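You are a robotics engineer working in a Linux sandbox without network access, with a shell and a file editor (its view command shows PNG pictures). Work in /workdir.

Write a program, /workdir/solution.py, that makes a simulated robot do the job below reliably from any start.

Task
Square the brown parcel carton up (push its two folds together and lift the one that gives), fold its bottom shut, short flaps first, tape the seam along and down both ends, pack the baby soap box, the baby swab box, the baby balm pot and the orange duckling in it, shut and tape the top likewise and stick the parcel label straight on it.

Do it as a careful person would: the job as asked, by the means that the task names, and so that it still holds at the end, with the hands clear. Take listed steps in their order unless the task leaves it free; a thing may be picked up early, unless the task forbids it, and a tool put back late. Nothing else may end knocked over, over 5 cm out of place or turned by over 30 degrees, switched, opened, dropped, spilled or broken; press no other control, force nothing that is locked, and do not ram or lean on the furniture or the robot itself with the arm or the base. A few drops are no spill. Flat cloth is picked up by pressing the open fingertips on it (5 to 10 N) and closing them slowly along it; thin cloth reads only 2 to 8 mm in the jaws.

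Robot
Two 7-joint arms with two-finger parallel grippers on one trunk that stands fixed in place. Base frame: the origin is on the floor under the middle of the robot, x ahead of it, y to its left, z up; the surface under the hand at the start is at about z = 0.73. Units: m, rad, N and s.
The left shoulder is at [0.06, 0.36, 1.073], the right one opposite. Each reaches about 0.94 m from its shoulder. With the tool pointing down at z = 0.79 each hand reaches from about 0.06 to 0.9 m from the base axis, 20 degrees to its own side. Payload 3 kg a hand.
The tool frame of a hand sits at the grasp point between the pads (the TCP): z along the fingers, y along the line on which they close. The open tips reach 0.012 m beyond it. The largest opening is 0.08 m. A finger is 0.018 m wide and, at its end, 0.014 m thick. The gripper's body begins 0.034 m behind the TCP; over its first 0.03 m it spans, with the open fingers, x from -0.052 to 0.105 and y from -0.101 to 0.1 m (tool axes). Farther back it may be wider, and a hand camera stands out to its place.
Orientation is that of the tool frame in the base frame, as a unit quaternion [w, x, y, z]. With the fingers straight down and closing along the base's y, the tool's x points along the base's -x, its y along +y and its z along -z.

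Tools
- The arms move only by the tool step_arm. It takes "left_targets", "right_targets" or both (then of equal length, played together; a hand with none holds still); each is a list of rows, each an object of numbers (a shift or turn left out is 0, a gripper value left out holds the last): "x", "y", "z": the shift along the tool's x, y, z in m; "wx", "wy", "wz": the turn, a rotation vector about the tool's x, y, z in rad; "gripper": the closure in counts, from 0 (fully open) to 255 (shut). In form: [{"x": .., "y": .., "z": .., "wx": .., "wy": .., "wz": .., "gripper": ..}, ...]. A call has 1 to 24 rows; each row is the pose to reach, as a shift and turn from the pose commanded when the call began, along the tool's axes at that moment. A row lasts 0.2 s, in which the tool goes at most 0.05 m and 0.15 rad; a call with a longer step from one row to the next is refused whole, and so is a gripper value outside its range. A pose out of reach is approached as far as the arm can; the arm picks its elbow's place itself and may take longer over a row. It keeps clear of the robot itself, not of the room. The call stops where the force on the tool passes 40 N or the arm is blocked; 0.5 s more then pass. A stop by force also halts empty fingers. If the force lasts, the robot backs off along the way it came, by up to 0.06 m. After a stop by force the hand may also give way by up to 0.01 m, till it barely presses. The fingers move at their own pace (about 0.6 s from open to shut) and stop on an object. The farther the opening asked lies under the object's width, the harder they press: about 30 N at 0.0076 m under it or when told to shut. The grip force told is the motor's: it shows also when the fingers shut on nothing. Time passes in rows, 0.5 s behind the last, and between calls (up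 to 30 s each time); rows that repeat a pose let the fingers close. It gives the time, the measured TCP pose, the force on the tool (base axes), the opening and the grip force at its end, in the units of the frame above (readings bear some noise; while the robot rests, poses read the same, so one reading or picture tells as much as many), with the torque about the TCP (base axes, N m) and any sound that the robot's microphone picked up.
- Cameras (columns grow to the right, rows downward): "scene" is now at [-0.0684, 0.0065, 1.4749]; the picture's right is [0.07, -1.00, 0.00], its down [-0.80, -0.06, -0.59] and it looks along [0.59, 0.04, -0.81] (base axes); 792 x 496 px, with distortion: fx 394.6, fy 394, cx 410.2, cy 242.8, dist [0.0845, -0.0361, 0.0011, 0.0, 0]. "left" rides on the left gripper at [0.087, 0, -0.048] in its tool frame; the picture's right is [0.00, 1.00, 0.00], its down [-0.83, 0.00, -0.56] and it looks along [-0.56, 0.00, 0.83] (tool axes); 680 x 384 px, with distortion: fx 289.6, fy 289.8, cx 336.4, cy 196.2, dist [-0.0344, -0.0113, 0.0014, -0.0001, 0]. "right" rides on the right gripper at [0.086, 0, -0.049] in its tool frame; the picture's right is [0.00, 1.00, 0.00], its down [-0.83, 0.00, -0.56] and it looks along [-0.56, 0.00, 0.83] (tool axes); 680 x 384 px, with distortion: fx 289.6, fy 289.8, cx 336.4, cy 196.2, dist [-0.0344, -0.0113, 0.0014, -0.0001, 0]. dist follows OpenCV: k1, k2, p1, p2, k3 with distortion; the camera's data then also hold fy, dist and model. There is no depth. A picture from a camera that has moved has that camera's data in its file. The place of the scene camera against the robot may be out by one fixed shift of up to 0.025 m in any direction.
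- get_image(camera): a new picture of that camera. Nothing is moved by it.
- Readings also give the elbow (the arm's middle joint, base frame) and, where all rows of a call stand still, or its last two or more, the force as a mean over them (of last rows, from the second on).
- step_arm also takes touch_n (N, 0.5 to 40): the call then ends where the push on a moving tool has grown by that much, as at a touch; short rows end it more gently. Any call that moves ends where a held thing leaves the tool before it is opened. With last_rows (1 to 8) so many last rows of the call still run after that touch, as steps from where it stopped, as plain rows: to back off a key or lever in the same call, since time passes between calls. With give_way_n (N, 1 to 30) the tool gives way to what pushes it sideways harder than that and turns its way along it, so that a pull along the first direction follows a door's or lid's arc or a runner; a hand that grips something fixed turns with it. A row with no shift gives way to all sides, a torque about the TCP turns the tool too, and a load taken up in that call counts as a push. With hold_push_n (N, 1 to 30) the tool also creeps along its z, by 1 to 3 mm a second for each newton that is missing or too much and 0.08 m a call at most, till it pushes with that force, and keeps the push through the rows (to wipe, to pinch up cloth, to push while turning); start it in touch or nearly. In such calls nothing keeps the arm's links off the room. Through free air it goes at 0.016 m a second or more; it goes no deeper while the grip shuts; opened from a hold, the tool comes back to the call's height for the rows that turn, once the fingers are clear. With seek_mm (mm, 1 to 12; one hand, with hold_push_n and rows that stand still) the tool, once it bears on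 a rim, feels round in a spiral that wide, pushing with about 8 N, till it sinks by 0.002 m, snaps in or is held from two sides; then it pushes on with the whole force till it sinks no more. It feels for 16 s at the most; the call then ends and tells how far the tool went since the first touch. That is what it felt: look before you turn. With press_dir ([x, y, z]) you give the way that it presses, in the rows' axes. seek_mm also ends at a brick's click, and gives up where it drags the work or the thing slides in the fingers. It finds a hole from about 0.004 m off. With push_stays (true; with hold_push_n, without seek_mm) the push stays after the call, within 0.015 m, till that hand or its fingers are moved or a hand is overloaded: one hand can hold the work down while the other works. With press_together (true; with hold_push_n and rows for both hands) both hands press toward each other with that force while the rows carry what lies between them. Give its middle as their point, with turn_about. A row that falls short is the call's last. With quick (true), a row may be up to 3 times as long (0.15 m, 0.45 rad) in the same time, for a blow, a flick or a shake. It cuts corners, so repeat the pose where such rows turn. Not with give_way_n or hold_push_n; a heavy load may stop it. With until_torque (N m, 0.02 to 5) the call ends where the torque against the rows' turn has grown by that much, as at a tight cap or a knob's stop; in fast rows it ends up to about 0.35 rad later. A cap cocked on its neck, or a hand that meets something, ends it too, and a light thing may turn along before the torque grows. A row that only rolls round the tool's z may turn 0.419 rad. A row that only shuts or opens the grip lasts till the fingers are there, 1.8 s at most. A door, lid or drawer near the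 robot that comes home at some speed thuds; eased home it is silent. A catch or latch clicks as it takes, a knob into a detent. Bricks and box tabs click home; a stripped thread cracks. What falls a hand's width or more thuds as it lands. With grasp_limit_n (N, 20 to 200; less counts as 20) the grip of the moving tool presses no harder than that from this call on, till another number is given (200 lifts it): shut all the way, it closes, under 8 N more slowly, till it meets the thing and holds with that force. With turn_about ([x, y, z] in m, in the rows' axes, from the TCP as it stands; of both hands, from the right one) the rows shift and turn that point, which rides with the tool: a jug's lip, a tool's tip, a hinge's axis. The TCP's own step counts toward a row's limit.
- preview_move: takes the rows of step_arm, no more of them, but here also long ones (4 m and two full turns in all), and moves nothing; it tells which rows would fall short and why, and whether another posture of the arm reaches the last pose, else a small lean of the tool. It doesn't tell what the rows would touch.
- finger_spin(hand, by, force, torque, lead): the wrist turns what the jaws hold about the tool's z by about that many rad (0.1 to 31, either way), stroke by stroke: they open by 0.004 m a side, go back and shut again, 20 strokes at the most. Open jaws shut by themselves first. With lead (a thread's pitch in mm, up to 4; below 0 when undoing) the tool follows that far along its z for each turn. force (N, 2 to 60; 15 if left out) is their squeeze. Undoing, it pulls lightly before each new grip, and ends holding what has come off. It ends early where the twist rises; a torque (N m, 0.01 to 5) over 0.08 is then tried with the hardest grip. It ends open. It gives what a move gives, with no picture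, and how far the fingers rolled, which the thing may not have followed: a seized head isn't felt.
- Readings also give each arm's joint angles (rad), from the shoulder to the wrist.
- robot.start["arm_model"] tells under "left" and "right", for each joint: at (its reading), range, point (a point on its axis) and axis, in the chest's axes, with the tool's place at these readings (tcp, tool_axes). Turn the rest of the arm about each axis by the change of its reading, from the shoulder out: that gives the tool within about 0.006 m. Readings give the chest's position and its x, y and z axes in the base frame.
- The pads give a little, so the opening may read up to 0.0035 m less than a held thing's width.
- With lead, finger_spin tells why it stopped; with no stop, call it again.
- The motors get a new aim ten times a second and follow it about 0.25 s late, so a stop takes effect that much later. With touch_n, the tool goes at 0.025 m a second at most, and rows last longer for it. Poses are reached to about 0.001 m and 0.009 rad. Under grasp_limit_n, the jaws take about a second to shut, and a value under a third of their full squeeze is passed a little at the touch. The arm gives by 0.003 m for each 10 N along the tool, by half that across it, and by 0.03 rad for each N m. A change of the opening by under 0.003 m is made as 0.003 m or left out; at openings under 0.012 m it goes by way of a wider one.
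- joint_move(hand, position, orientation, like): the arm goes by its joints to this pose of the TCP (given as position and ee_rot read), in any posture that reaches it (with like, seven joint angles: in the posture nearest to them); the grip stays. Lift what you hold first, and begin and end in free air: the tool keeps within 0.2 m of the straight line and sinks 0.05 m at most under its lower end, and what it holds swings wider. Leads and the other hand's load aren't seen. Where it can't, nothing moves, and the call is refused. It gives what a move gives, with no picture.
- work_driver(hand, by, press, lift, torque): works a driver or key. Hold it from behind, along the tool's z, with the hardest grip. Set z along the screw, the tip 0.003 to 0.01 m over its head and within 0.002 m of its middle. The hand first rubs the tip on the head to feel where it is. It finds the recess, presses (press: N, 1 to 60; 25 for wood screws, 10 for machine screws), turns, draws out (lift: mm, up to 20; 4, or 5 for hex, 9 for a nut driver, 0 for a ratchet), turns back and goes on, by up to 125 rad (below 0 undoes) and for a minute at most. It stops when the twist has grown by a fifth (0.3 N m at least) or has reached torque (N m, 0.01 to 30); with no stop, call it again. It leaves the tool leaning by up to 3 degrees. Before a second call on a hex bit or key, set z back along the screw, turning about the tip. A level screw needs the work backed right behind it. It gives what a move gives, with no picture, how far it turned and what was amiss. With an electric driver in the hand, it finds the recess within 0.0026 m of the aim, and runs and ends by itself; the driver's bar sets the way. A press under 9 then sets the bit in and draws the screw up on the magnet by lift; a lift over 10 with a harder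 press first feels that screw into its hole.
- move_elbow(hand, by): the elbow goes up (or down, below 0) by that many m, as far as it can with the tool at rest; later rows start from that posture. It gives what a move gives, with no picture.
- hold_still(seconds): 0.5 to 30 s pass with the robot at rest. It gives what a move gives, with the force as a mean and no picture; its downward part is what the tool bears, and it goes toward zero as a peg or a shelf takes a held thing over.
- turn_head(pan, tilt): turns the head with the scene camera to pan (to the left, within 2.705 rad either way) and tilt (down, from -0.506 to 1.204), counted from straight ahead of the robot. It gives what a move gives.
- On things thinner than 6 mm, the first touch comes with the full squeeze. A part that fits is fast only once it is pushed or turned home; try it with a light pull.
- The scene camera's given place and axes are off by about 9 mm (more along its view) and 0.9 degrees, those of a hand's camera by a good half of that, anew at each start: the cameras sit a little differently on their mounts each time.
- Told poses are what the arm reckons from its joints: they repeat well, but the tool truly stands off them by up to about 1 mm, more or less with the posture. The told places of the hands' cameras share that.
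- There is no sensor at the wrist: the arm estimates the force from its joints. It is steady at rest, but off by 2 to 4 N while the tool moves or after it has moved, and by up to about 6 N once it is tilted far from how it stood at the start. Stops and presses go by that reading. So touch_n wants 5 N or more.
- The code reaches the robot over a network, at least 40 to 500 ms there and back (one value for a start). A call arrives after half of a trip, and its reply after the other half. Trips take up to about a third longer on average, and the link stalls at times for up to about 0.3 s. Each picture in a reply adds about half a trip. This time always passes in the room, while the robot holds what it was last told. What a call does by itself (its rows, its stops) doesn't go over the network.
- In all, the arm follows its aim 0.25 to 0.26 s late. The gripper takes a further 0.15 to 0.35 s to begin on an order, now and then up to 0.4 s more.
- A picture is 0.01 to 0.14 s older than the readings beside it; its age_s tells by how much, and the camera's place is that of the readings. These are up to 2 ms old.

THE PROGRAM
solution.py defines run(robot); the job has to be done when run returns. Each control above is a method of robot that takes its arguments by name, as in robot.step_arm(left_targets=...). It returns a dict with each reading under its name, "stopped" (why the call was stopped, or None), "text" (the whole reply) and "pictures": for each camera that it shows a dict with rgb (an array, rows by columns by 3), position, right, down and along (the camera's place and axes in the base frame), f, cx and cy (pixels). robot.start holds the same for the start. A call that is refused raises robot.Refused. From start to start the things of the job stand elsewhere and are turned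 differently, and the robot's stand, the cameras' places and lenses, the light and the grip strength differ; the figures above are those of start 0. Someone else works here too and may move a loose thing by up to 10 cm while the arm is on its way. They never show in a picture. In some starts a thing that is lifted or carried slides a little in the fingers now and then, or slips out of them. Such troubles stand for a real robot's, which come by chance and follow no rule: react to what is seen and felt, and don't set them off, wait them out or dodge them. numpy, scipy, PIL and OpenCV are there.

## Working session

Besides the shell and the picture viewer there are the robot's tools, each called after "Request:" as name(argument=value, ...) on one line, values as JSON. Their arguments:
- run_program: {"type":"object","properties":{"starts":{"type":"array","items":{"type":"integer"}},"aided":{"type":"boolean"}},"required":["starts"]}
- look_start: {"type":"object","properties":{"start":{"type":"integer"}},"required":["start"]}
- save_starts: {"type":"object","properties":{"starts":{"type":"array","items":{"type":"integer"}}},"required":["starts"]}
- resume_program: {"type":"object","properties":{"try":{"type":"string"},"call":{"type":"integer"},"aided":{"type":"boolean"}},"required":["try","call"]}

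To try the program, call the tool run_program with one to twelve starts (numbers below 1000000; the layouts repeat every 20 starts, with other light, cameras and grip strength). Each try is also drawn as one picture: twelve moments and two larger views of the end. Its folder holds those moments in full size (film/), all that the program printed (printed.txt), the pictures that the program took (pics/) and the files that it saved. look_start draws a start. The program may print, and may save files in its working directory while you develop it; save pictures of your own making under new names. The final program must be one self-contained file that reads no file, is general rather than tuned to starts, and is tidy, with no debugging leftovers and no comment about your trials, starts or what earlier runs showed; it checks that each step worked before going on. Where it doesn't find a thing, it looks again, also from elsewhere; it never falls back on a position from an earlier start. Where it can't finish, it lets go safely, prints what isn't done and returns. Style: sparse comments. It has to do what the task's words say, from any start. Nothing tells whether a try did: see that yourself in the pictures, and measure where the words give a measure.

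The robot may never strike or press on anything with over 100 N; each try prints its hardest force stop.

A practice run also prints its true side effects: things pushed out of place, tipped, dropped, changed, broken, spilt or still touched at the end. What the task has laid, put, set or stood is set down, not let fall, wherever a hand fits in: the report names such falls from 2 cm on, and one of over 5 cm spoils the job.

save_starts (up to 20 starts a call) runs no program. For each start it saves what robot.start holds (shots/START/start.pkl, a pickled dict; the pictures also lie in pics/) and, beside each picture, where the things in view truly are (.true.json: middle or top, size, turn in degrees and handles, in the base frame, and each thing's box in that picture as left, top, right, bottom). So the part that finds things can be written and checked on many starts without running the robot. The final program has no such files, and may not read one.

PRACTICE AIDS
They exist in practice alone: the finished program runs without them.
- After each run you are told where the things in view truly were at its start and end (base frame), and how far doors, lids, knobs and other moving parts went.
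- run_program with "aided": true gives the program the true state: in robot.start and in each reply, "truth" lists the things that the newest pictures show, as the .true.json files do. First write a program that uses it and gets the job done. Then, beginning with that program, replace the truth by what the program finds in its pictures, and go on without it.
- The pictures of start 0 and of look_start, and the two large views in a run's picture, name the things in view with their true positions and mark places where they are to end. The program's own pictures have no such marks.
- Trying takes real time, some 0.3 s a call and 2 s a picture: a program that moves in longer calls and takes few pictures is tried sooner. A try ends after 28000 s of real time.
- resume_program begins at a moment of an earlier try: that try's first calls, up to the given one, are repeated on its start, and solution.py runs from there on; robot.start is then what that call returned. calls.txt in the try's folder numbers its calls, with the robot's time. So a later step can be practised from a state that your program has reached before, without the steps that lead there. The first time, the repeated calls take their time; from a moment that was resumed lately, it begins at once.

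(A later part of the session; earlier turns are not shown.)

```bash
cd /workdir; cat src/a_core.py
```

```text
"""Set up a flat carton, tape it, pack four gifts, tape it shut and label it."""
import itertools
from contextlib import contextmanager, suppress

import cv2
import numpy as np
from scipy import ndimage
from scipy.optimize import least_squares
from scipy.spatial.transform import Rotation

X, Y, Z = np.eye(3)
SIDE = {'left': 1, 'right': -1}
OPEN, SHUT = 0, 255
TABLE = 0.73
TIP = 0.012                     # fingertips beyond the TCP
CLEAR = 1.08                    # TCP height at which a hand passes over everything
BOARD = 0.008                   # thickness of the gift board
FOUND = 0.5                     # share of an outline that has to agree with the pictures
PATIENCE = 4                    # setbacks after which a stage is given up
CAMERAS = ('left', 'right', 'scene')
SURVEY = {                      # x, y, yaw and tilt of the hand
    'right': ((0.45, -0.55, 0, 24), (0.45, -0.2, 0, 0), (0.52, 0.02, 40, 0), (0.55, 0.04, 90, 15), (0.6, 0, 170, 25),
              (0.55, 0, -55, 20)),
    'left': ((0.45, 0.25, 0, 18), (0.45, 0.1, 0, 0), (0.5, 0.2, -45, -5), (0.55, 0.15, -90, 15), (0.62, 0.15, -170, 25),
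             (0.56, 0.1, 60, 20))}


class Setback(Exception):
    """A step did not go as planned."""


class Slip(Setback):
    """What was held has left the fingers."""


class NoWay(Setback):
    """The arm found no way by its joints."""


def vec(*a):
    return np.array(a, float)


def unit(v):
    return v / np.linalg.norm(v)


def sin(deg):
    return np.sin(np.radians(deg))


def cos(deg):
    return np.cos(np.radians(deg))


def bearing(v):
    return np.degrees(np.arctan2(v[1], v[0]))


def wrap(deg, about=0.0, period=360.0):
    return about + (deg - about + period / 2) % period - period / 2


def rot(axis, deg):
    return Rotation.from_rotvec(unit(axis) * np.radians(deg)).as_matrix()


def frame(z, x):
    z = unit(z)
    x = unit(x - z * (x @ z))
    return np.column_stack([x, np.cross(z, x), z])


def down(yaw, tilt=0.0):
    """Fingers down, the camera on the side opposite to yaw; tilt raises the camera."""
    return rot(Z, yaw) @ np.diag([-1.0, 1, -1]) @ rot(Y, tilt)


def by_tips(point, R):
    return point - TIP * R[:, 2], R


def shifted(pose, by):
    return pose[0] + by, pose[1]


def at_height(pose, z):
    return vec(pose[0][0], pose[0][1], z), pose[1]


def counts(opening):
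    return int(np.clip(255 * (1 - opening / 0.08), OPEN, SHUT))


def yaw_and_lean(R):
    axis = np.cross(-Z, R[:, 2])
    lean = axis * np.arccos(np.clip(-R[2, 2], -1, 1)) / max(np.linalg.norm(axis), 1e-9)
    return bearing(-(Rotation.from_rotvec(-lean).as_matrix() @ R)[:, 0]), lean


def azimuth(hand, p):
    return bearing(p - vec(0.06, 0.36 * SIDE[hand], 0))


def wrist_roll(hand, pose):
    """About what the wrist's last joint reads at pose, in degrees."""
    return wrap(SIDE[hand] * (yaw_and_lean(pose[1])[0] - azimuth(hand, pose[0])), -45)


def posture(hand, pose):
    """With the elbow up: the way out from the shoulder, the wrist's distance from it, and the wrist's bend in rad."""
    z = pose[1][:, 2]
    flange = pose[0] - 0.21 * z - vec(0.06, 0.36 * SIDE[hand], 1.073)
    out = unit(flange * (1, 1, 0))
    pitch = np.arctan2(z @ out, -z[2])
    far, high = flange @ out - 0.088 * np.cos(pitch), flange[2] - 0.088 * np.sin(pitch)
    reach = np.hypot(far, high)
    forearm = np.arccos(min(1, (0.0475 + reach ** 2) / (0.786 * reach))) + 0.21 - np.arctan2(high, far)
    return out, reach, np.pi / 2 - pitch - forearm


def within_reach(hand, pose, nearest=0.0):
    out, reach, _ = posture(hand, pose)
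    return shifted(pose, 1.1 * (np.clip(reach, nearest, 0.7) - reach) * out)


class Arms:
    """Moves in the base frame. A pose is (position, rotation matrix)."""

    def __init__(self, robot):
        self.robot = robot
        self.now = robot.start
        self.aim = {h: self.pose(h) for h in SIDE}

    def pose(self, hand):
        w, x, y, z = self.now[hand + '_ee_rot']
        return vec(*self.now[hand + '_position']), Rotation.from_quat([x, y, z, w]).as_matrix()

    def force(self, hand):
        return vec(*self.now[hand + '_wrist_force'])

    def opening(self, hand):
        return self.now[hand + '_opening']

    def wait(self, seconds=0.5):
        self.now = self.robot.hold_still(seconds=seconds)

    def grip(self, hand, value, limit=200):
        self.now = self.robot.step_arm(**{hand + '_targets': [{'gripper': value}] * 2}, grasp_limit_n=limit)
        return self.opening(hand)

    def move(self, ways, speed=0.2, spin=35, grip=None, **options):
        """Take each hand through its poses (m/s, deg/s). True if a touch ended the move."""
        ways = {h: w if isinstance(w, list) else [w] for h, w in ways.items()}
        rows = {h: [] for h in ways}
        last = dict(self.aim)
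        for poses in zip(*ways.values()):
            steps = {h: (p - last[h][0], Rotation.from_matrix(last[h][1].T @ R).as_rotvec())
                     for h, (p, R) in zip(ways, poses)}
            seconds = max(max(np.linalg.norm(d) / speed, np.linalg.norm(r) / np.radians(spin))
                          for d, r in steps.values())
            n = max(1, int(np.ceil(seconds / 0.2 - 1e-6)))
            for h, (d, r) in steps.items():
                p, R = last[h]
                rows[h] += [(p + d * i / n, R @ Rotation.from_rotvec(r * i / n).as_matrix()) for i in range(1, n + 1)]
                last[h] = rows[h][-1]
        for first in range(0, len(next(iter(rows.values()))), 24):
            part = {h: r[first:first + 24] for h, r in rows.items()}
            targets = {h + '_targets': [self.row(h, pose, grip) for pose in r] for h, r in part.items()}
            self.now = self.robot.step_arm(**targets, **options)
            short = 'out of reach' in self.now['text']
            for h in ways:
                self.aim[h] = self.pose(h) if short or self.now['stopped'] else part[h][-1]
            if short:
                raise Setback(next(line for line in self.now['text'].split('\n') if 'out of reach' in line))
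            if self.now['stopped']:
                if 'touch_n' in options and 'as was asked' in self.now['stopped']:
                    return True
                raise (Slip if 'left the tool' in self.now['stopped'] else Setback)(self.now['stopped'])
        return False

    def row(self, hand, pose, grip):
        p, R = self.aim[hand]
        step = np.r_[R.T @ (pose[0] - p), Rotation.from_matrix(R.T @ pose[1]).as_rotvec()]
        row = dict(zip(('x', 'y', 'z', 'wx', 'wy', 'wz'), map(float, step)))
        value = grip.get(hand) if isinstance(grip, dict) else grip
        return row if value is None else dict(row, gripper=value)

    def rise(self, hands, height, **options):
        low = {h: within_reach(h, at_height(self.aim[h], height)) for h in hands if self.aim[h][0][2] < height - 0.002}
        if low:
            self.move(low, **options)

    def carry(self, hand, pose, height, **options):
        """Up to height, across without winding the wrist past its stops, and down onto pose."""
        self.rise([hand], height, **options)
        (p0, R0), (p1, R1) = self.aim[hand], at_height(pose, max(height, pose[0][2]))
        (y0, lean0), (y1, lean1) = yaw_and_lean(R0), yaw_and_lean(R1)
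        y0, y1 = (azimuth(hand, p) + SIDE[hand] * wrist_roll(hand, (p, R)) for p, R in ((p0, R0), (p1, R1)))
        self.move({hand: [(p0 + (p1 - p0) * f, Rotation.from_rotvec(lean0 + (lean1 - lean0) * f).as_matrix()
                           @ down(y0 + (y1 - y0) * f)) for f in np.linspace(0, 1, 7)[1:]] + [pose]}, **options)

    def travel(self, goals, height=CLEAR, grip=None, **options):
        """Empty hands: up to height, across by the joints, and down onto the goals."""
        self.rise(goals, height)
        for hand in sorted(goals, key=lambda h: SIDE[h] * self.aim[h][0][1] - 0.17 * (h == 'right')):
            goal = goals[hand]
            above = within_reach(hand, at_height(goal, max(height, goal[0][2])))
            try:
                self.fly(hand, above)
            except NoWay:
                print('   (no way)', hand, above[0])
                self.carry(hand, above, height)
                self.fly(hand, above)
        if grip is not None or any(np.linalg.norm(goal[0] - self.aim[h][0]) > 0.001 for h, goal in goals.items()):
            self.move(goals, grip=grip, **options)

    def fly(self, hand, pose, like=None):
        """Go by the joints, through free air, into the posture nearest to like (elbow up if left out)."""
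        turn = -SIDE[hand] * np.radians(azimuth(hand, pose[0]))
        like = like or (turn, 0, 0, 2.2, 0, 1.0, np.radians(wrist_roll(hand, pose)))
        x, y, z, w = map(float, Rotation.from_matrix(pose[1]).as_quat())
        try:
            self.now = self.robot.joint_move(hand=hand, position=[float(c) for c in pose[0]],
                                             orientation=[w, x, y, z], like=[float(q) for q in like])
        except self.robot.Refused as refusal:
            raise NoWay(str(refusal))
        self.aim[hand] = self.pose(hand) if self.now['stopped'] else pose
        if self.now['stopped']:
            raise Setback(self.now['stopped'])

    @contextmanager
    def clamping(self, lowest=np.inf):
        """The hands hold something between them. After a setback they set it down and move apart."""
        try:
            yield
        except Setback:
            left, right = (self.aim[h][0] for h in SIDE)
            if left[2] > lowest:
                self.move({h: shifted(self.aim[h], (lowest - left[2]) * Z) for h in SIDE}, speed=0.025, touch_n=8)
            apart = 0.035 * unit((left - right) * (1, 1, 0))
            self.move({h: shifted(self.aim[h], s * apart) for h, s in SIDE.items()}, speed=0.03)
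            raise

    def rest(self, *hands):
        """Lift the hands away to the sides."""
        goals = {h: (vec(0.42, 0.5 if h == 'left' else -0.62, 1.12), down(0)) for h in hands or SIDE}
        self.travel({h: g for h, g in goals.items() if np.linalg.norm(g[0] - self.aim[h][0]) > 0.01})
```

```bash
cd /workdir; cat src/b_see.py
```

```text
# Shapes. A model maps its parameters (x, y, yaw, ...) to convex parts, each a list of points.

def block(xs, ys, zs):
    return np.array(list(itertools.product(xs, ys, zs)), float)


def drum(x, y, radius, zs):
    return np.array([(x + radius * cos(a), y + radius * sin(a), z) for a in range(0, 360, 18) for z in zs])


def egg(centre, radii):
    return centre + radii * np.array([(cos(a) * cos(b), sin(a) * cos(b), sin(b))
                                      for a in range(0, 360, 24) for b in range(-75, 76, 30)])


def sheet(corner, side, other):
    return corner + block((0, 1), (0, 1), (-0.00175, 0.00175)) @ np.array([side, other, unit(np.cross(side, other))])


def placed(pose, parts):
    R = rot(Z, pose[2])
    return [vec(pose[0], pose[1], TABLE) + part @ R.T for part in parts]


def rigid(*parts):
    return lambda pose: placed(pose, parts)


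def clearance(points, columns):
    """How far the points stay off upright blocks, each given by place, yaw, half length, half width, top and rounding."""
    gaps = [1.0]
    for place, yaw, length, width, top, rounding in columns:
        gap = outside(abs((points - place) @ rot(Z, yaw))[:, :2] - (length - rounding, width - rounding)) - rounding
        gaps.append(outside(np.c_[gap, points[:, 2] - top]).min())
    return min(gaps)


def outside(beyond):
    return np.linalg.norm(np.maximum(beyond, 0), axis=1) + np.minimum(beyond.max(1), 0)


def lying_carton(pose):
    """Placed by its near fold; pose[3] is the angle in that fold."""
    long, short, fold = 0.21 * X, 0.15 * vec(cos(pose[3]), 0, sin(pose[3])), 0.00175 * Z
    return placed(pose, [sheet(corner - half * Y, side, 2 * half * Y) for corner, side, half in (
        (fold, long, 0.1305), (fold + long, short, 0.1265), (3 * fold, short, 0.1265), (3 * fold + short, long, 0.1305))])


def lying_label(height):
    return rigid(block((-0.057, 0.057), (-0.038, 0.038), (height, height + 0.0001)))


def standing_carton(height):
    """pose[3] is the corner's angle, pose[4:] the inward bend of the upper flaps: two short ones, two long ones."""
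    def model(pose):
        axes = np.array([X, vec(cos(pose[3]), sin(pose[3]), 0), Z])
        parts = [block((-0.1085, 0.1085), (-0.0783, 0.0783), (0, height - 0.002)) @ axes]
        for (k, s), bend in zip(itertools.product((0, 1), (-1, 1)), pose[4:]):
            out, along = s * axes[k], axes[1 - k] * (0.074, 0.105)[k]
            hinge = out * (0.1065, 0.0765)[k] + (height - (0.004, 0)[k]) * Z
            parts.append(sheet(hinge - along, 2 * along, 0.0755 * (Z * cos(bend) - out * sin(bend))))
        return placed(pose, parts)
    return model


# Colours. Each maps log(R/G), log(G/B) and the brightness to evidence from -1 to 1.

def least(*terms):
    return np.clip(np.minimum.reduce(terms), -1, 1)


def wood(a, b, v):
    return least((a + b - 0.25) / 0.1, (v - 30) / 20)


def card(a, b, v):
    warm = np.clip(least((a + b - 0.28) / 0.1, (a - 0.25 * (a + b)) / 0.04, (v - 20) / 15), 0, 1)
    return warm * least((0.445 - a / np.maximum(a + b, 0.1)) / 0.04) - 0.6 * (1 - warm)


def tape_brown(a, b, v):
    return least((a + b - 0.72) / 0.12, (a - 0.25) / 0.05)


def blue(a, b, v):
    return least((-a - b - 0.3) / 0.3, (-b - 0.12) / 0.15, (v - 40) / 20)


def yellow(a, b, v):
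    return least((b - a - 0.5) / 0.4, (a + 0.1) / 0.1)


def teal(a, b, v):
    return least((-a - 0.25) / 0.4, (b + 0.28) / 0.1)


def pale(a, b, v):
    return least((0.17 - b) / 0.15, (a + 0.2) / 0.1, (v - 60) / 25)


def orange(a, b, v):
    return least((a - 0.45) / 0.15, (b - 0.2) / 0.1)


def white(a, b, v):
    return least((v * np.exp(-np.maximum(a + b, 0)) - 120) / 70)


class View:
    """A picture without distortion, and where it was taken from."""

    def __init__(self, camera, picture):
        self.camera = camera
        self.K = np.array([[picture['f'], 0, picture['cx']], [0, picture['fy'], picture['cy']], [0, 0, 1]])
        self.rgb = cv2.undistort(np.ascontiguousarray(picture['rgb']), self.K, vec(*picture['dist']))
        self.eye = vec(*picture['position'])
        self.R = np.column_stack([picture['right'], picture['down'], picture['along']])
        smooth = cv2.GaussianBlur(self.rgb.astype(np.float32), (0, 0), 0.7)
        self.tints = -np.diff(np.log(smooth + 4))
        self.value = smooth.max(2)
        self.maps = {}

    def correct(self, mount, cast):
        self.eye, self.R = self.eye + self.R @ mount[:3], self.R @ Rotation.from_rotvec(mount[3:]).as_matrix()
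        self.tints -= cast
        return self

    def depth(self, points):
        return (points - self.eye) @ self.R[:, 2]

    def project(self, points):
        q = (points - self.eye) @ (self.R @ self.K.T)
        return q[..., :2] / np.maximum(q[..., 2:], 0.01)

    def rays(self, pixels):
        rays = np.c_[pixels, np.ones(len(pixels))] @ np.linalg.inv(self.K).T
        return rays / np.linalg.norm(rays, axis=1)[:, None]

    def sees(self, pixels):
        return np.all((pixels > 2) & (pixels < vec(*self.rgb.shape[1::-1]) - 3), -1)

    def evidence(self, colour, blur=0):
        if (colour, blur) not in self.maps:
            sharp = colour(self.tints[..., 0], self.tints[..., 1], self.value).astype(np.float32)
            self.maps[colour, blur] = cv2.GaussianBlur(sharp, (0, 0), blur) if blur else sharp
        return self.maps[colour, blur]

    def sample(self, colour, pixels, blur=0):
        return ndimage.map_coordinates(self.evidence(colour, blur), [pixels[..., 1], pixels[..., 0]], order=1)

    def share(self, colour, points):
        return np.mean(self.sample(colour, self.project(points)) > 0)

    def silhouette(self, parts):
        """The parts' mask, their points' pixels, and the edges of each part's hull as pairs of indices."""
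        pixels = self.project(np.vstack(parts))
        mask = np.zeros(self.rgb.shape[:2], np.uint8)
        edges, first = [], 0
        for part in parts:
            hull = first + cv2.convexHull(pixels[first:first + len(part)].astype(np.float32), returnPoints=False)[:, 0]
            cv2.fillConvexPoly(mask, np.int32(pixels[hull] * 16), 1, shift=4)
            edges += zip(hull, np.roll(hull, -1))
            first += len(part)
        return mask, pixels, np.array(edges).T

    def cover(self, parts, colour):
        """The wrong colour within the silhouette weighs more than the right one, which other things may share."""
        return np.minimum(self.evidence(colour)[self.silhouette(parts)[0] > 0], 0.3).sum()

    def edge(self, ends):
        """How many pixels of the line between two points show a step in brightness."""
        a, b = self.project(ends)
        length = np.linalg.norm(b - a) + 1e-9
        pixels = np.linspace(a, b, 44)[2:-2, None] + np.arange(-3, 4)[:, None] * (b - a)[::-1] * (1, -1) / length
        light = np.log(8 + ndimage.map_coordinates(self.value, [pixels[..., 1], pixels[..., 0]], order=1, mode='nearest'))
        return length * np.minimum(abs(light[:, 2:] - light[:, :-2]).max(1) / 0.15, 1).mean()

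    def outline(self, parts, count):
        """About count places on the silhouette, as weights on the parts' points, and the outward normals there."""
        mask, pixels, (i, j) = self.silhouette(parts)
        lengths = np.linalg.norm(pixels[j] - pixels[i], axis=1)
        ends = np.cumsum(lengths)
        way = np.linspace(0, ends[-1], 8 * count + 2)[1:-1]
        k = np.searchsorted(ends, way)
        t, rows = (ends[k] - way) / lengths[k], np.arange(len(k))
        weights = np.zeros((len(k), len(pixels)))
        weights[rows, i[k]], weights[rows, j[k]] = t, 1 - t
        normals = (pixels[j] - pixels[i])[k, ::-1] * (1, -1) / lengths[k, None]
        free = np.all([ndimage.map_coordinates(mask, (weights @ pixels + d * normals).T[::-1], order=0) == 0 for d in (2, 5)], 0)
        keep = np.nonzero(free)[0]
        keep = keep[::max(1, len(keep) // count)]
        depths = self.depth(np.vstack(parts))
        weights = weights[keep] / np.maximum(depths, 0.01)
        return weights / weights.sum(1)[:, None], normals[keep]


def fit(model, guess, spread, views, colour, reach):
    """Move the model until its outline lies on the colour's borders. Gives the pose and the share that agrees."""
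    guess, spread = vec(*guess), vec(*spread)
    x = np.zeros(len(guess) + 1)    # in units of spread; the last is how far the blur swells the outline
    for reach in np.geomspace(reach, 0.003, 7):
        pose = guess + x[:-1] * spread
        parts = model(pose)
        points = np.vstack(parts)
        nudged = np.array([np.vstack(model(pose + d)) for d in 1e-3 * np.diag(spread)])
        slopes, gaps, weights, agree = [], [], [], []
        for view in views:
            mix, normals = view.outline(parts, 120)
            seen = view.sees(view.project(mix @ points)) & (view.depth(mix @ points) > 0.04)
            if not seen.any():
                continue
            mix, normals = mix[seen], normals[seen]
            at = view.project(mix @ points)
            scale = view.K[0, 0] / np.median(view.depth(mix @ points))
            span = int(max(3, reach * scale))
            w = max(3, span // 2)
            profile = view.sample(colour, at[:, None] + (np.arange(-span - w, span + w) + 0.5)[:, None] * normals[:, None])
            total = np.pad(np.cumsum(profile, 1), ((0, 0), (1, 0)))
            step = (2 * total[:, w:-w] - total[:, :-2 * w] - total[:, 2 * w:]) / (2 * w)
            offsets = np.arange(-span, span + 1)
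            best = np.argmax(step * (1 - 0.3 * (offsets / span) ** 2), 1)
            peak = step[np.arange(len(best)), best]
            near = np.maximum(step - 0.6 * peak[:, None], 0) * (abs(offsets - offsets[best, None]) <= w) + 1e-9
            gap = near @ offsets / near.sum(1) - 0.2 * x[-1]
            slopes.append(np.c_[np.sum((view.project(mix @ nudged) - at) * normals, -1).T * 1e3, np.full(len(at), 0.2)] / span)
            gaps.append(gap / span)
            weights.append(np.clip(2 * peak - 0.3, 0, 1) * (0.2 if view.camera == 'scene' else 1))
            agree.append((peak > 0.25) & (abs(gap) < 1.5 + 0.001 * scale))
        if not gaps:
            return guess, 0.0
        slopes, gaps, weights = np.vstack(slopes), np.concatenate(gaps), np.concatenate(weights)
        dx = np.zeros(len(x))
        for width in (1, 0.5, 0.3, 0.3):
            w = 4 * weights / (1 + ((gaps - slopes @ dx) / width) ** 2) ** 2
            dx = np.linalg.solve(slopes.T * w @ slopes + np.eye(len(x)), slopes.T @ (w * gaps) - x)
        x += dx
    return guess + x[:-1] * spread, np.concatenate(agree).mean()


def search(model, guess, spread, views, colour, step, radius, yaws):
    """Try the model all over a square round the guess and refine the best few places."""
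    grid = np.arange(-radius, radius + step / 2, step)
    shifts = block(grid, grid, (0,))
    poses, scores = [], []
    for yaw in (guess[2], *yaws):
        pose = vec(*guess[:2], yaw, *guess[3:])
        parts, score = model(pose), 0
        for view in views:
            mix, normals = view.outline(parts, 30)
            points = mix @ np.vstack(parts)
            across = normals @ view.R[:, :2].T * step
            blur = round(0.5 * step * view.K[0, 0] / max(view.eye[2] - points[:, 2].mean(), 0.1) + 0.5)
            for side in (-1, 1):
                score -= side * view.sample(colour, view.project(shifts[:, None] + points + side * across), blur).sum(1)
        poses.append(pose + np.pad(shifts[:, :2], ((0, 0), (0, len(pose) - 2))))
        scores.append(score + np.zeros(len(shifts)))
    poses, scores, fits = np.vstack(poses), np.concatenate(scores), []
    for _ in range(3):
        pose = poses[np.argmax(scores)]
        fits.append(fit(model, pose, spread, views, colour, 2 * step))
        scores[(np.linalg.norm(poses[:, :2] - pose[:2], axis=1) < 2.5 * step) & (abs(poses[:, 2] - pose[2]) < 15)] = -np.inf
    return max(fits, key=lambda found: found[1])


def mount_errors(views):
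    """How each camera sits off its told pose: the shifts and turns that make the rays to shared features meet."""
    sift, features = cv2.SIFT_create(contrastThreshold=0.012), []
    for view in views:
        points, marks = sift.detectAndCompute(cv2.cvtColor(view.rgb, cv2.COLOR_RGB2GRAY), None)
        features.append((view.rays(np.array([p.pt for p in points]) - 0.25), np.sqrt(marks / marks.sum(1)[:, None]),
                         np.array([p.size for p in points])))
    pairs = []
    for (i, one), (j, two) in itertools.combinations(enumerate(views), 2):
        if np.linalg.norm(one.eye - two.eye) < 0.03:
            continue
        (rays1, marks1, sizes1), (rays2, marks2, sizes2) = features[i], features[j]
        planes = np.cross(two.eye - one.eye, rays1 @ one.R.T)
        astray = abs(planes @ two.R @ rays2.T) > 0.05 * np.linalg.norm(planes, axis=1)[:, None]
        unlike = np.sqrt(np.maximum(2 - 2 * marks1 @ marks2.T, 0)) + 2 * astray
        best, (first, second) = unlike.argmin(1), np.partition(unlike, 1)[:, :2].T
        for k in np.nonzero((first < 0.75 * second) & (first < 0.45) & (unlike.argmin(0)[best] == np.arange(len(best))))[0]:
            pairs.append((i, j, rays1[k], rays2[best[k]], max(sizes1[k], sizes2[best[k]])))
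    scales = np.repeat([[0.004, 0.007], [0.004, 0.007], [0.015, 0.015]], 3, 1)
    cameras = [CAMERAS.index(view.camera) for view in views]
    eyes, Rs = np.array([view.eye for view in views]), np.array([view.R for view in views])

    def meet(x, i, j, rays1, rays2):
        errors = (x.reshape(3, 6) * scales)[cameras]
        eye, R = eyes + np.einsum('nij,nj->ni', Rs, errors[:, :3]), Rs @ Rotation.from_rotvec(errors[:, 3:]).as_matrix()
        a, b, base = np.einsum('nij,nj->ni', R[i], rays1), np.einsum('nij,nj->ni', R[j], rays2), eye[j] - eye[i]
        normal = np.cross(a, b)
        sine = np.linalg.norm(normal, axis=1) + 1e-9
        far1, far2 = (np.sum(np.cross(base, ray) * normal, 1) / sine ** 2 for ray in (b, a))
        return np.sum(base * normal, 1) / sine, far1, far2, eye[i] + a * far1[:, None], sine

    *matches, sizes = map(np.array, zip(*pairs))
    x = np.zeros(18)
    _, far1, far2, points, sine = meet(x, *matches)
    keep = (far1 > 0.15) & (far2 > 0.15) & (abs(points[:, 2] - TABLE - 0.135) < 0.165) & (points[:, 0] < 1.05) & (sine > 0.1)
    matches, noise = [m[keep] for m in matches], (np.hypot(far1, far2) * (0.25 + 0.06 * sizes) / 290)[keep]
    for width in (8, 3, 1.2):
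        x = least_squares(lambda x: np.r_[meet(x, *matches)[0] / noise, x], x, loss='cauchy', f_scale=width).x
    return dict(zip(CAMERAS, x.reshape(3, 6) * scales))


def colour_cast(views):
    """The camera's tint, from how the wood of the table looks in it."""
    points = block(np.arange(0.25, 0.8, 0.01), np.arange(-0.8, 0.5, 0.01), (TABLE,))
    tints = []
    for view in views:
        pixels = view.project(points)
        u, v = np.int32(pixels[view.sees(pixels)]).T
        tints.append(cv2.blur(view.tints, (5, 5))[v, u])
    a, b = np.vstack(tints).T
    warm = (abs(a + b - 0.55) < 0.25) & (abs(a - b) < 0.2)
    table = warm & (a - b > np.percentile((a - b)[warm], 65) - 0.04)
    return vec(np.median(a[table]) - 0.245, np.median(b[table]) - 0.26)


def border(views, start, way, along):
    """How far from start, going that way, the table top begins."""
    steps = np.arange(0, 0.45, 0.002)
    points = start + steps[:, None, None] * way + np.linspace(-1, 1, 21)[:, None] * along
    total = np.zeros(len(steps))
    for view in views:
        pixels = view.project(points)
        total += (view.sample(wood, pixels) * (pixels[..., 1] < 280)).sum(1)
    return steps[np.argmin(np.cumsum(total))]


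class Thing:
    """What a thing looks like, how to look at it (yaw, offset, height), and its pose as last seen."""

    def __init__(self, name, hand, model, colour, pose, spread, step, yaws, vantages):
        self.name, self.hand, self.model, self.colour = name, hand, model, colour
        self.pose, self.spread, self.step, self.yaws, self.vantages = vec(*pose), vec(*spread), step, yaws, vantages
        self.views, self.seen_at = [], None

    @property
    def place(self):
        return vec(self.pose[0], self.pose[1], 0)

    @property
    def yaw(self):
        return self.pose[2]

    def middle(self):
        points = np.vstack(self.model(self.pose))
        return (points.min(0) + points.max(0)) / 2

    def match(self, views, radius):
        return search(self.model, self.pose, self.spread, views, self.colour, self.step, radius, self.yaws)

    def shows(self, colour, points):
        """The share of the points that have the colour, in the one of its last views that shows them best."""
        return max(view.share(colour, points) for view in self.views)


class Gift(Thing):
    """It stands on the board, or beside it on the table."""

    def __init__(self, name, parts, colour, yaws, **packing):
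        super().__init__(name, 'left', lambda pose: [part + self.foot(pose) * Z for part in placed(pose, parts)], colour,
                         (0.5, 0.15, 0), (0.02, 0.02, 30), 0.008, yaws, [(-45, 0.02, 0.3)])
        self.parts, self.packing = parts, packing
        self.length, self.width, self.height = abs(np.vstack(parts)).max(0)
        self.board, self.lifted, self.rounding, self.roll, self.spare, self.blocked = None, False, 0, 90, {}, []
        self.__dict__.update(packing)

    def toppled(self):
        """The same gift, fallen over sideways or back onto its feet."""
        parts = [part @ rot(X, self.roll).T for part in self.parts]
        low, high = np.vstack(parts).min(0), np.vstack(parts).max(0)
        holds = {0: high[1] - low[1]} if 0 in self.holds else self.holds
        return Gift(self.name, [part - (0, (low[1] + high[1]) / 2, low[2]) for part in parts], self.colour, range(0, 360, 30),
                    **dict(self.packing, holds=holds, spare={}, rounding=0, roll=-self.roll, board=self.board, lifted=True,
                           pose=self.pose.copy()))

    def foot(self, pose):
        return BOARD if self.board is None or clearance(vec(*pose[:2], TABLE)[None], [self.board]) < 0 else 0.0

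    def column(self):
        return self.place, self.yaw, self.length, self.width, TABLE + self.foot(self.pose) + self.height, self.rounding


class Flat(Thing):
    """The carton as it lies on its side."""

    def __init__(self):
        super().__init__('carton', 'right', lying_carton, card, (0.36, -0.17, 0, 2), (0.03, 0.03, 10, 2), 0.02,
                         range(-60, 61, 10), [(90, 0.17, 0.36), (-30, 0.1, 0.38)])

    def match(self, views, radius):
        pose, _ = super().match(views, radius)
        return max((fit(self.model, (*pose[:3], angle), self.spread, views, card, 0.03) for angle in (2, 10, 18, 26, 34, 42)),
                   key=lambda found: found[1])


class Box(Thing):
    """The squared carton, standing with its upper hinges at the given height."""

    def __init__(self, height):
        self.height = height
        super().__init__('carton', 'right', standing_carton(height), card, (0, 0, 0, 90, 0, 0, 0, 0),
                         (0.03, 0.03, 10, 3, 8, 8, 8, 8), 0.015, range(0, 180, 15),
                         [(yaw, 0.21, 0.27 + height / 2) for yaw in (135, -45)])

    @property
    def rim(self):
        return self.place + (TABLE + self.height) * Z

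    @property
    def shorts(self):
        return self.pose[4:6]

    @property
    def longs(self):
        return self.pose[6:]

    def toward(self, way):
        """Its long and its short axis, each pointing that way."""
        return [axis if axis @ way >= 0 else -axis for axis in rot(Z, self.yaw).T[:2]]

    def bend(self, side):
        """The inward bend of the flap on that side."""
        return self.pose[4 + np.argmax(np.outer((side @ rot(Z, self.yaw))[:2], (-1, 1)))]

    def patch(self, xs, ys, zs):
        """Points along its axes, from the middle of its rim."""
        return self.rim + block(xs, ys, zs) @ rot(Z, self.yaw).T

    def seam(self, above=0.0):
        return self.patch(np.linspace(-0.1, 0.1, 21), (-0.008, 0.008), (0.002 + above,))

    def match(self, views, radius):
        pose, share = super().match(views, radius)
        if abs(wrap(pose[2] - self.yaw)) > 90:
            pose = vec(*pose[:2], pose[2] + 180, *pose[[3, 5, 4, 7, 6]])

        def support(k, bend):
            parts = self.model(np.r_[pose[:k], bend, pose[k + 1:]])
            return sum(v.cover(parts, card) + 3.5 * v.edge(parts[k - 3][[2, 7]]) for v in views) - 6 * abs(bend - pose[k])

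        for k in range(4, 8):
            pose[k] = max((pose[k], *range(-70, 91, 4)), key=lambda bend: support(k, bend))
        return fit(self.model, pose, self.spread, views, card, 0.012)


class Eyes:
    """Finds things by fitting their shapes to the pictures of the hands' cameras."""

    def __init__(self, arms):
        self.arms = arms
        self.errors = {}
        self.doubted = vec(0, 0, 0)

    def snap(self, camera):
        view = View(camera, self.arms.robot.get_image(camera=camera)['pictures'][camera])
        return view.correct(*self.errors[camera]) if self.errors else view

    def look(self, hand, point, yaw, offset, height):
        """Take a picture of the point from that far back along yaw and that high."""
        R = down(yaw, 28 - np.degrees(np.arctan2(offset, height)))
        tcp = point - offset * rot(Z, yaw) @ X + height * Z - R @ vec(0.087, 0, -0.048)
        self.arms.rest('left' if hand == 'right' else 'right')
        self.arms.travel({hand: within_reach(hand, (tcp, R), 0.3)}, grip=OPEN if self.arms.opening(hand) < 0.07 else None)
        return self.snap(hand)

    def survey(self):
        """Look over the table from all sides, and learn the cameras' errors from it."""
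        self.errors = {}
        self.arms.rest()
        views = [self.snap('scene')]
        for hand, stops in SURVEY.items():
            for x, y, yaw, tilt in stops:
                self.arms.travel({hand: (vec(x, y, CLEAR), down(yaw, tilt))})
                views.append(self.snap(hand))
            self.arms.rest(hand)
        mounts = mount_errors(views)
        self.errors = {c: (mounts[c], colour_cast([v for v in views if v.camera == c])) for c in CAMERAS}
        return [view.correct(*self.errors[view.camera]) for view in views][1:]

    def find(self, *forms):
        """Look for a thing where it was, then farther around. Gives the one of its forms that fits best."""
        first = forms[0]
        if first.seen_at == self.arms.now['time_s']:
            return first
        for wide in (False, False, True, False, False):
            aim = first.middle()
            vantages = [(yaw * SIDE[first.hand], 0.05, 1.2 - aim[2]) for yaw in (0, -90)] if wide else first.vantages
            views = [self.look(first.hand, aim, *vantage) for vantage in vantages]
            pose, share, thing = max(((*form.match(views, 0.32 if wide else 0.12), form) for form in forms), key=lambda m: m[1])
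            if share > FOUND:
                thing.pose, thing.views, first = pose, views, thing
                if not wide and np.linalg.norm((thing.middle() - aim)[:2]) < 0.05:
                    thing.seen_at = self.arms.now['time_s']
                    return thing
        raise Setback('the %s is not to be found' % first.name)

    def confirm(self, thing, *cameras):
        """A last look from where the hands are now: the thing must still be in its place."""
        views = [self.snap(camera) for camera in cameras]
        _, here = fit(thing.model, thing.pose, 0.1 * thing.spread, views, thing.colour, 0.008)
        pose, there = Thing.match(thing, views, 0.12)
        moved = there > here + 0.1 and np.linalg.norm(pose[:2] - thing.pose[:2]) > 0.012
        if moved and np.linalg.norm(thing.place - self.doubted) > 0.005:
            self.doubted = thing.place
            raise Setback('the %s has been moved' % thing.name)
```

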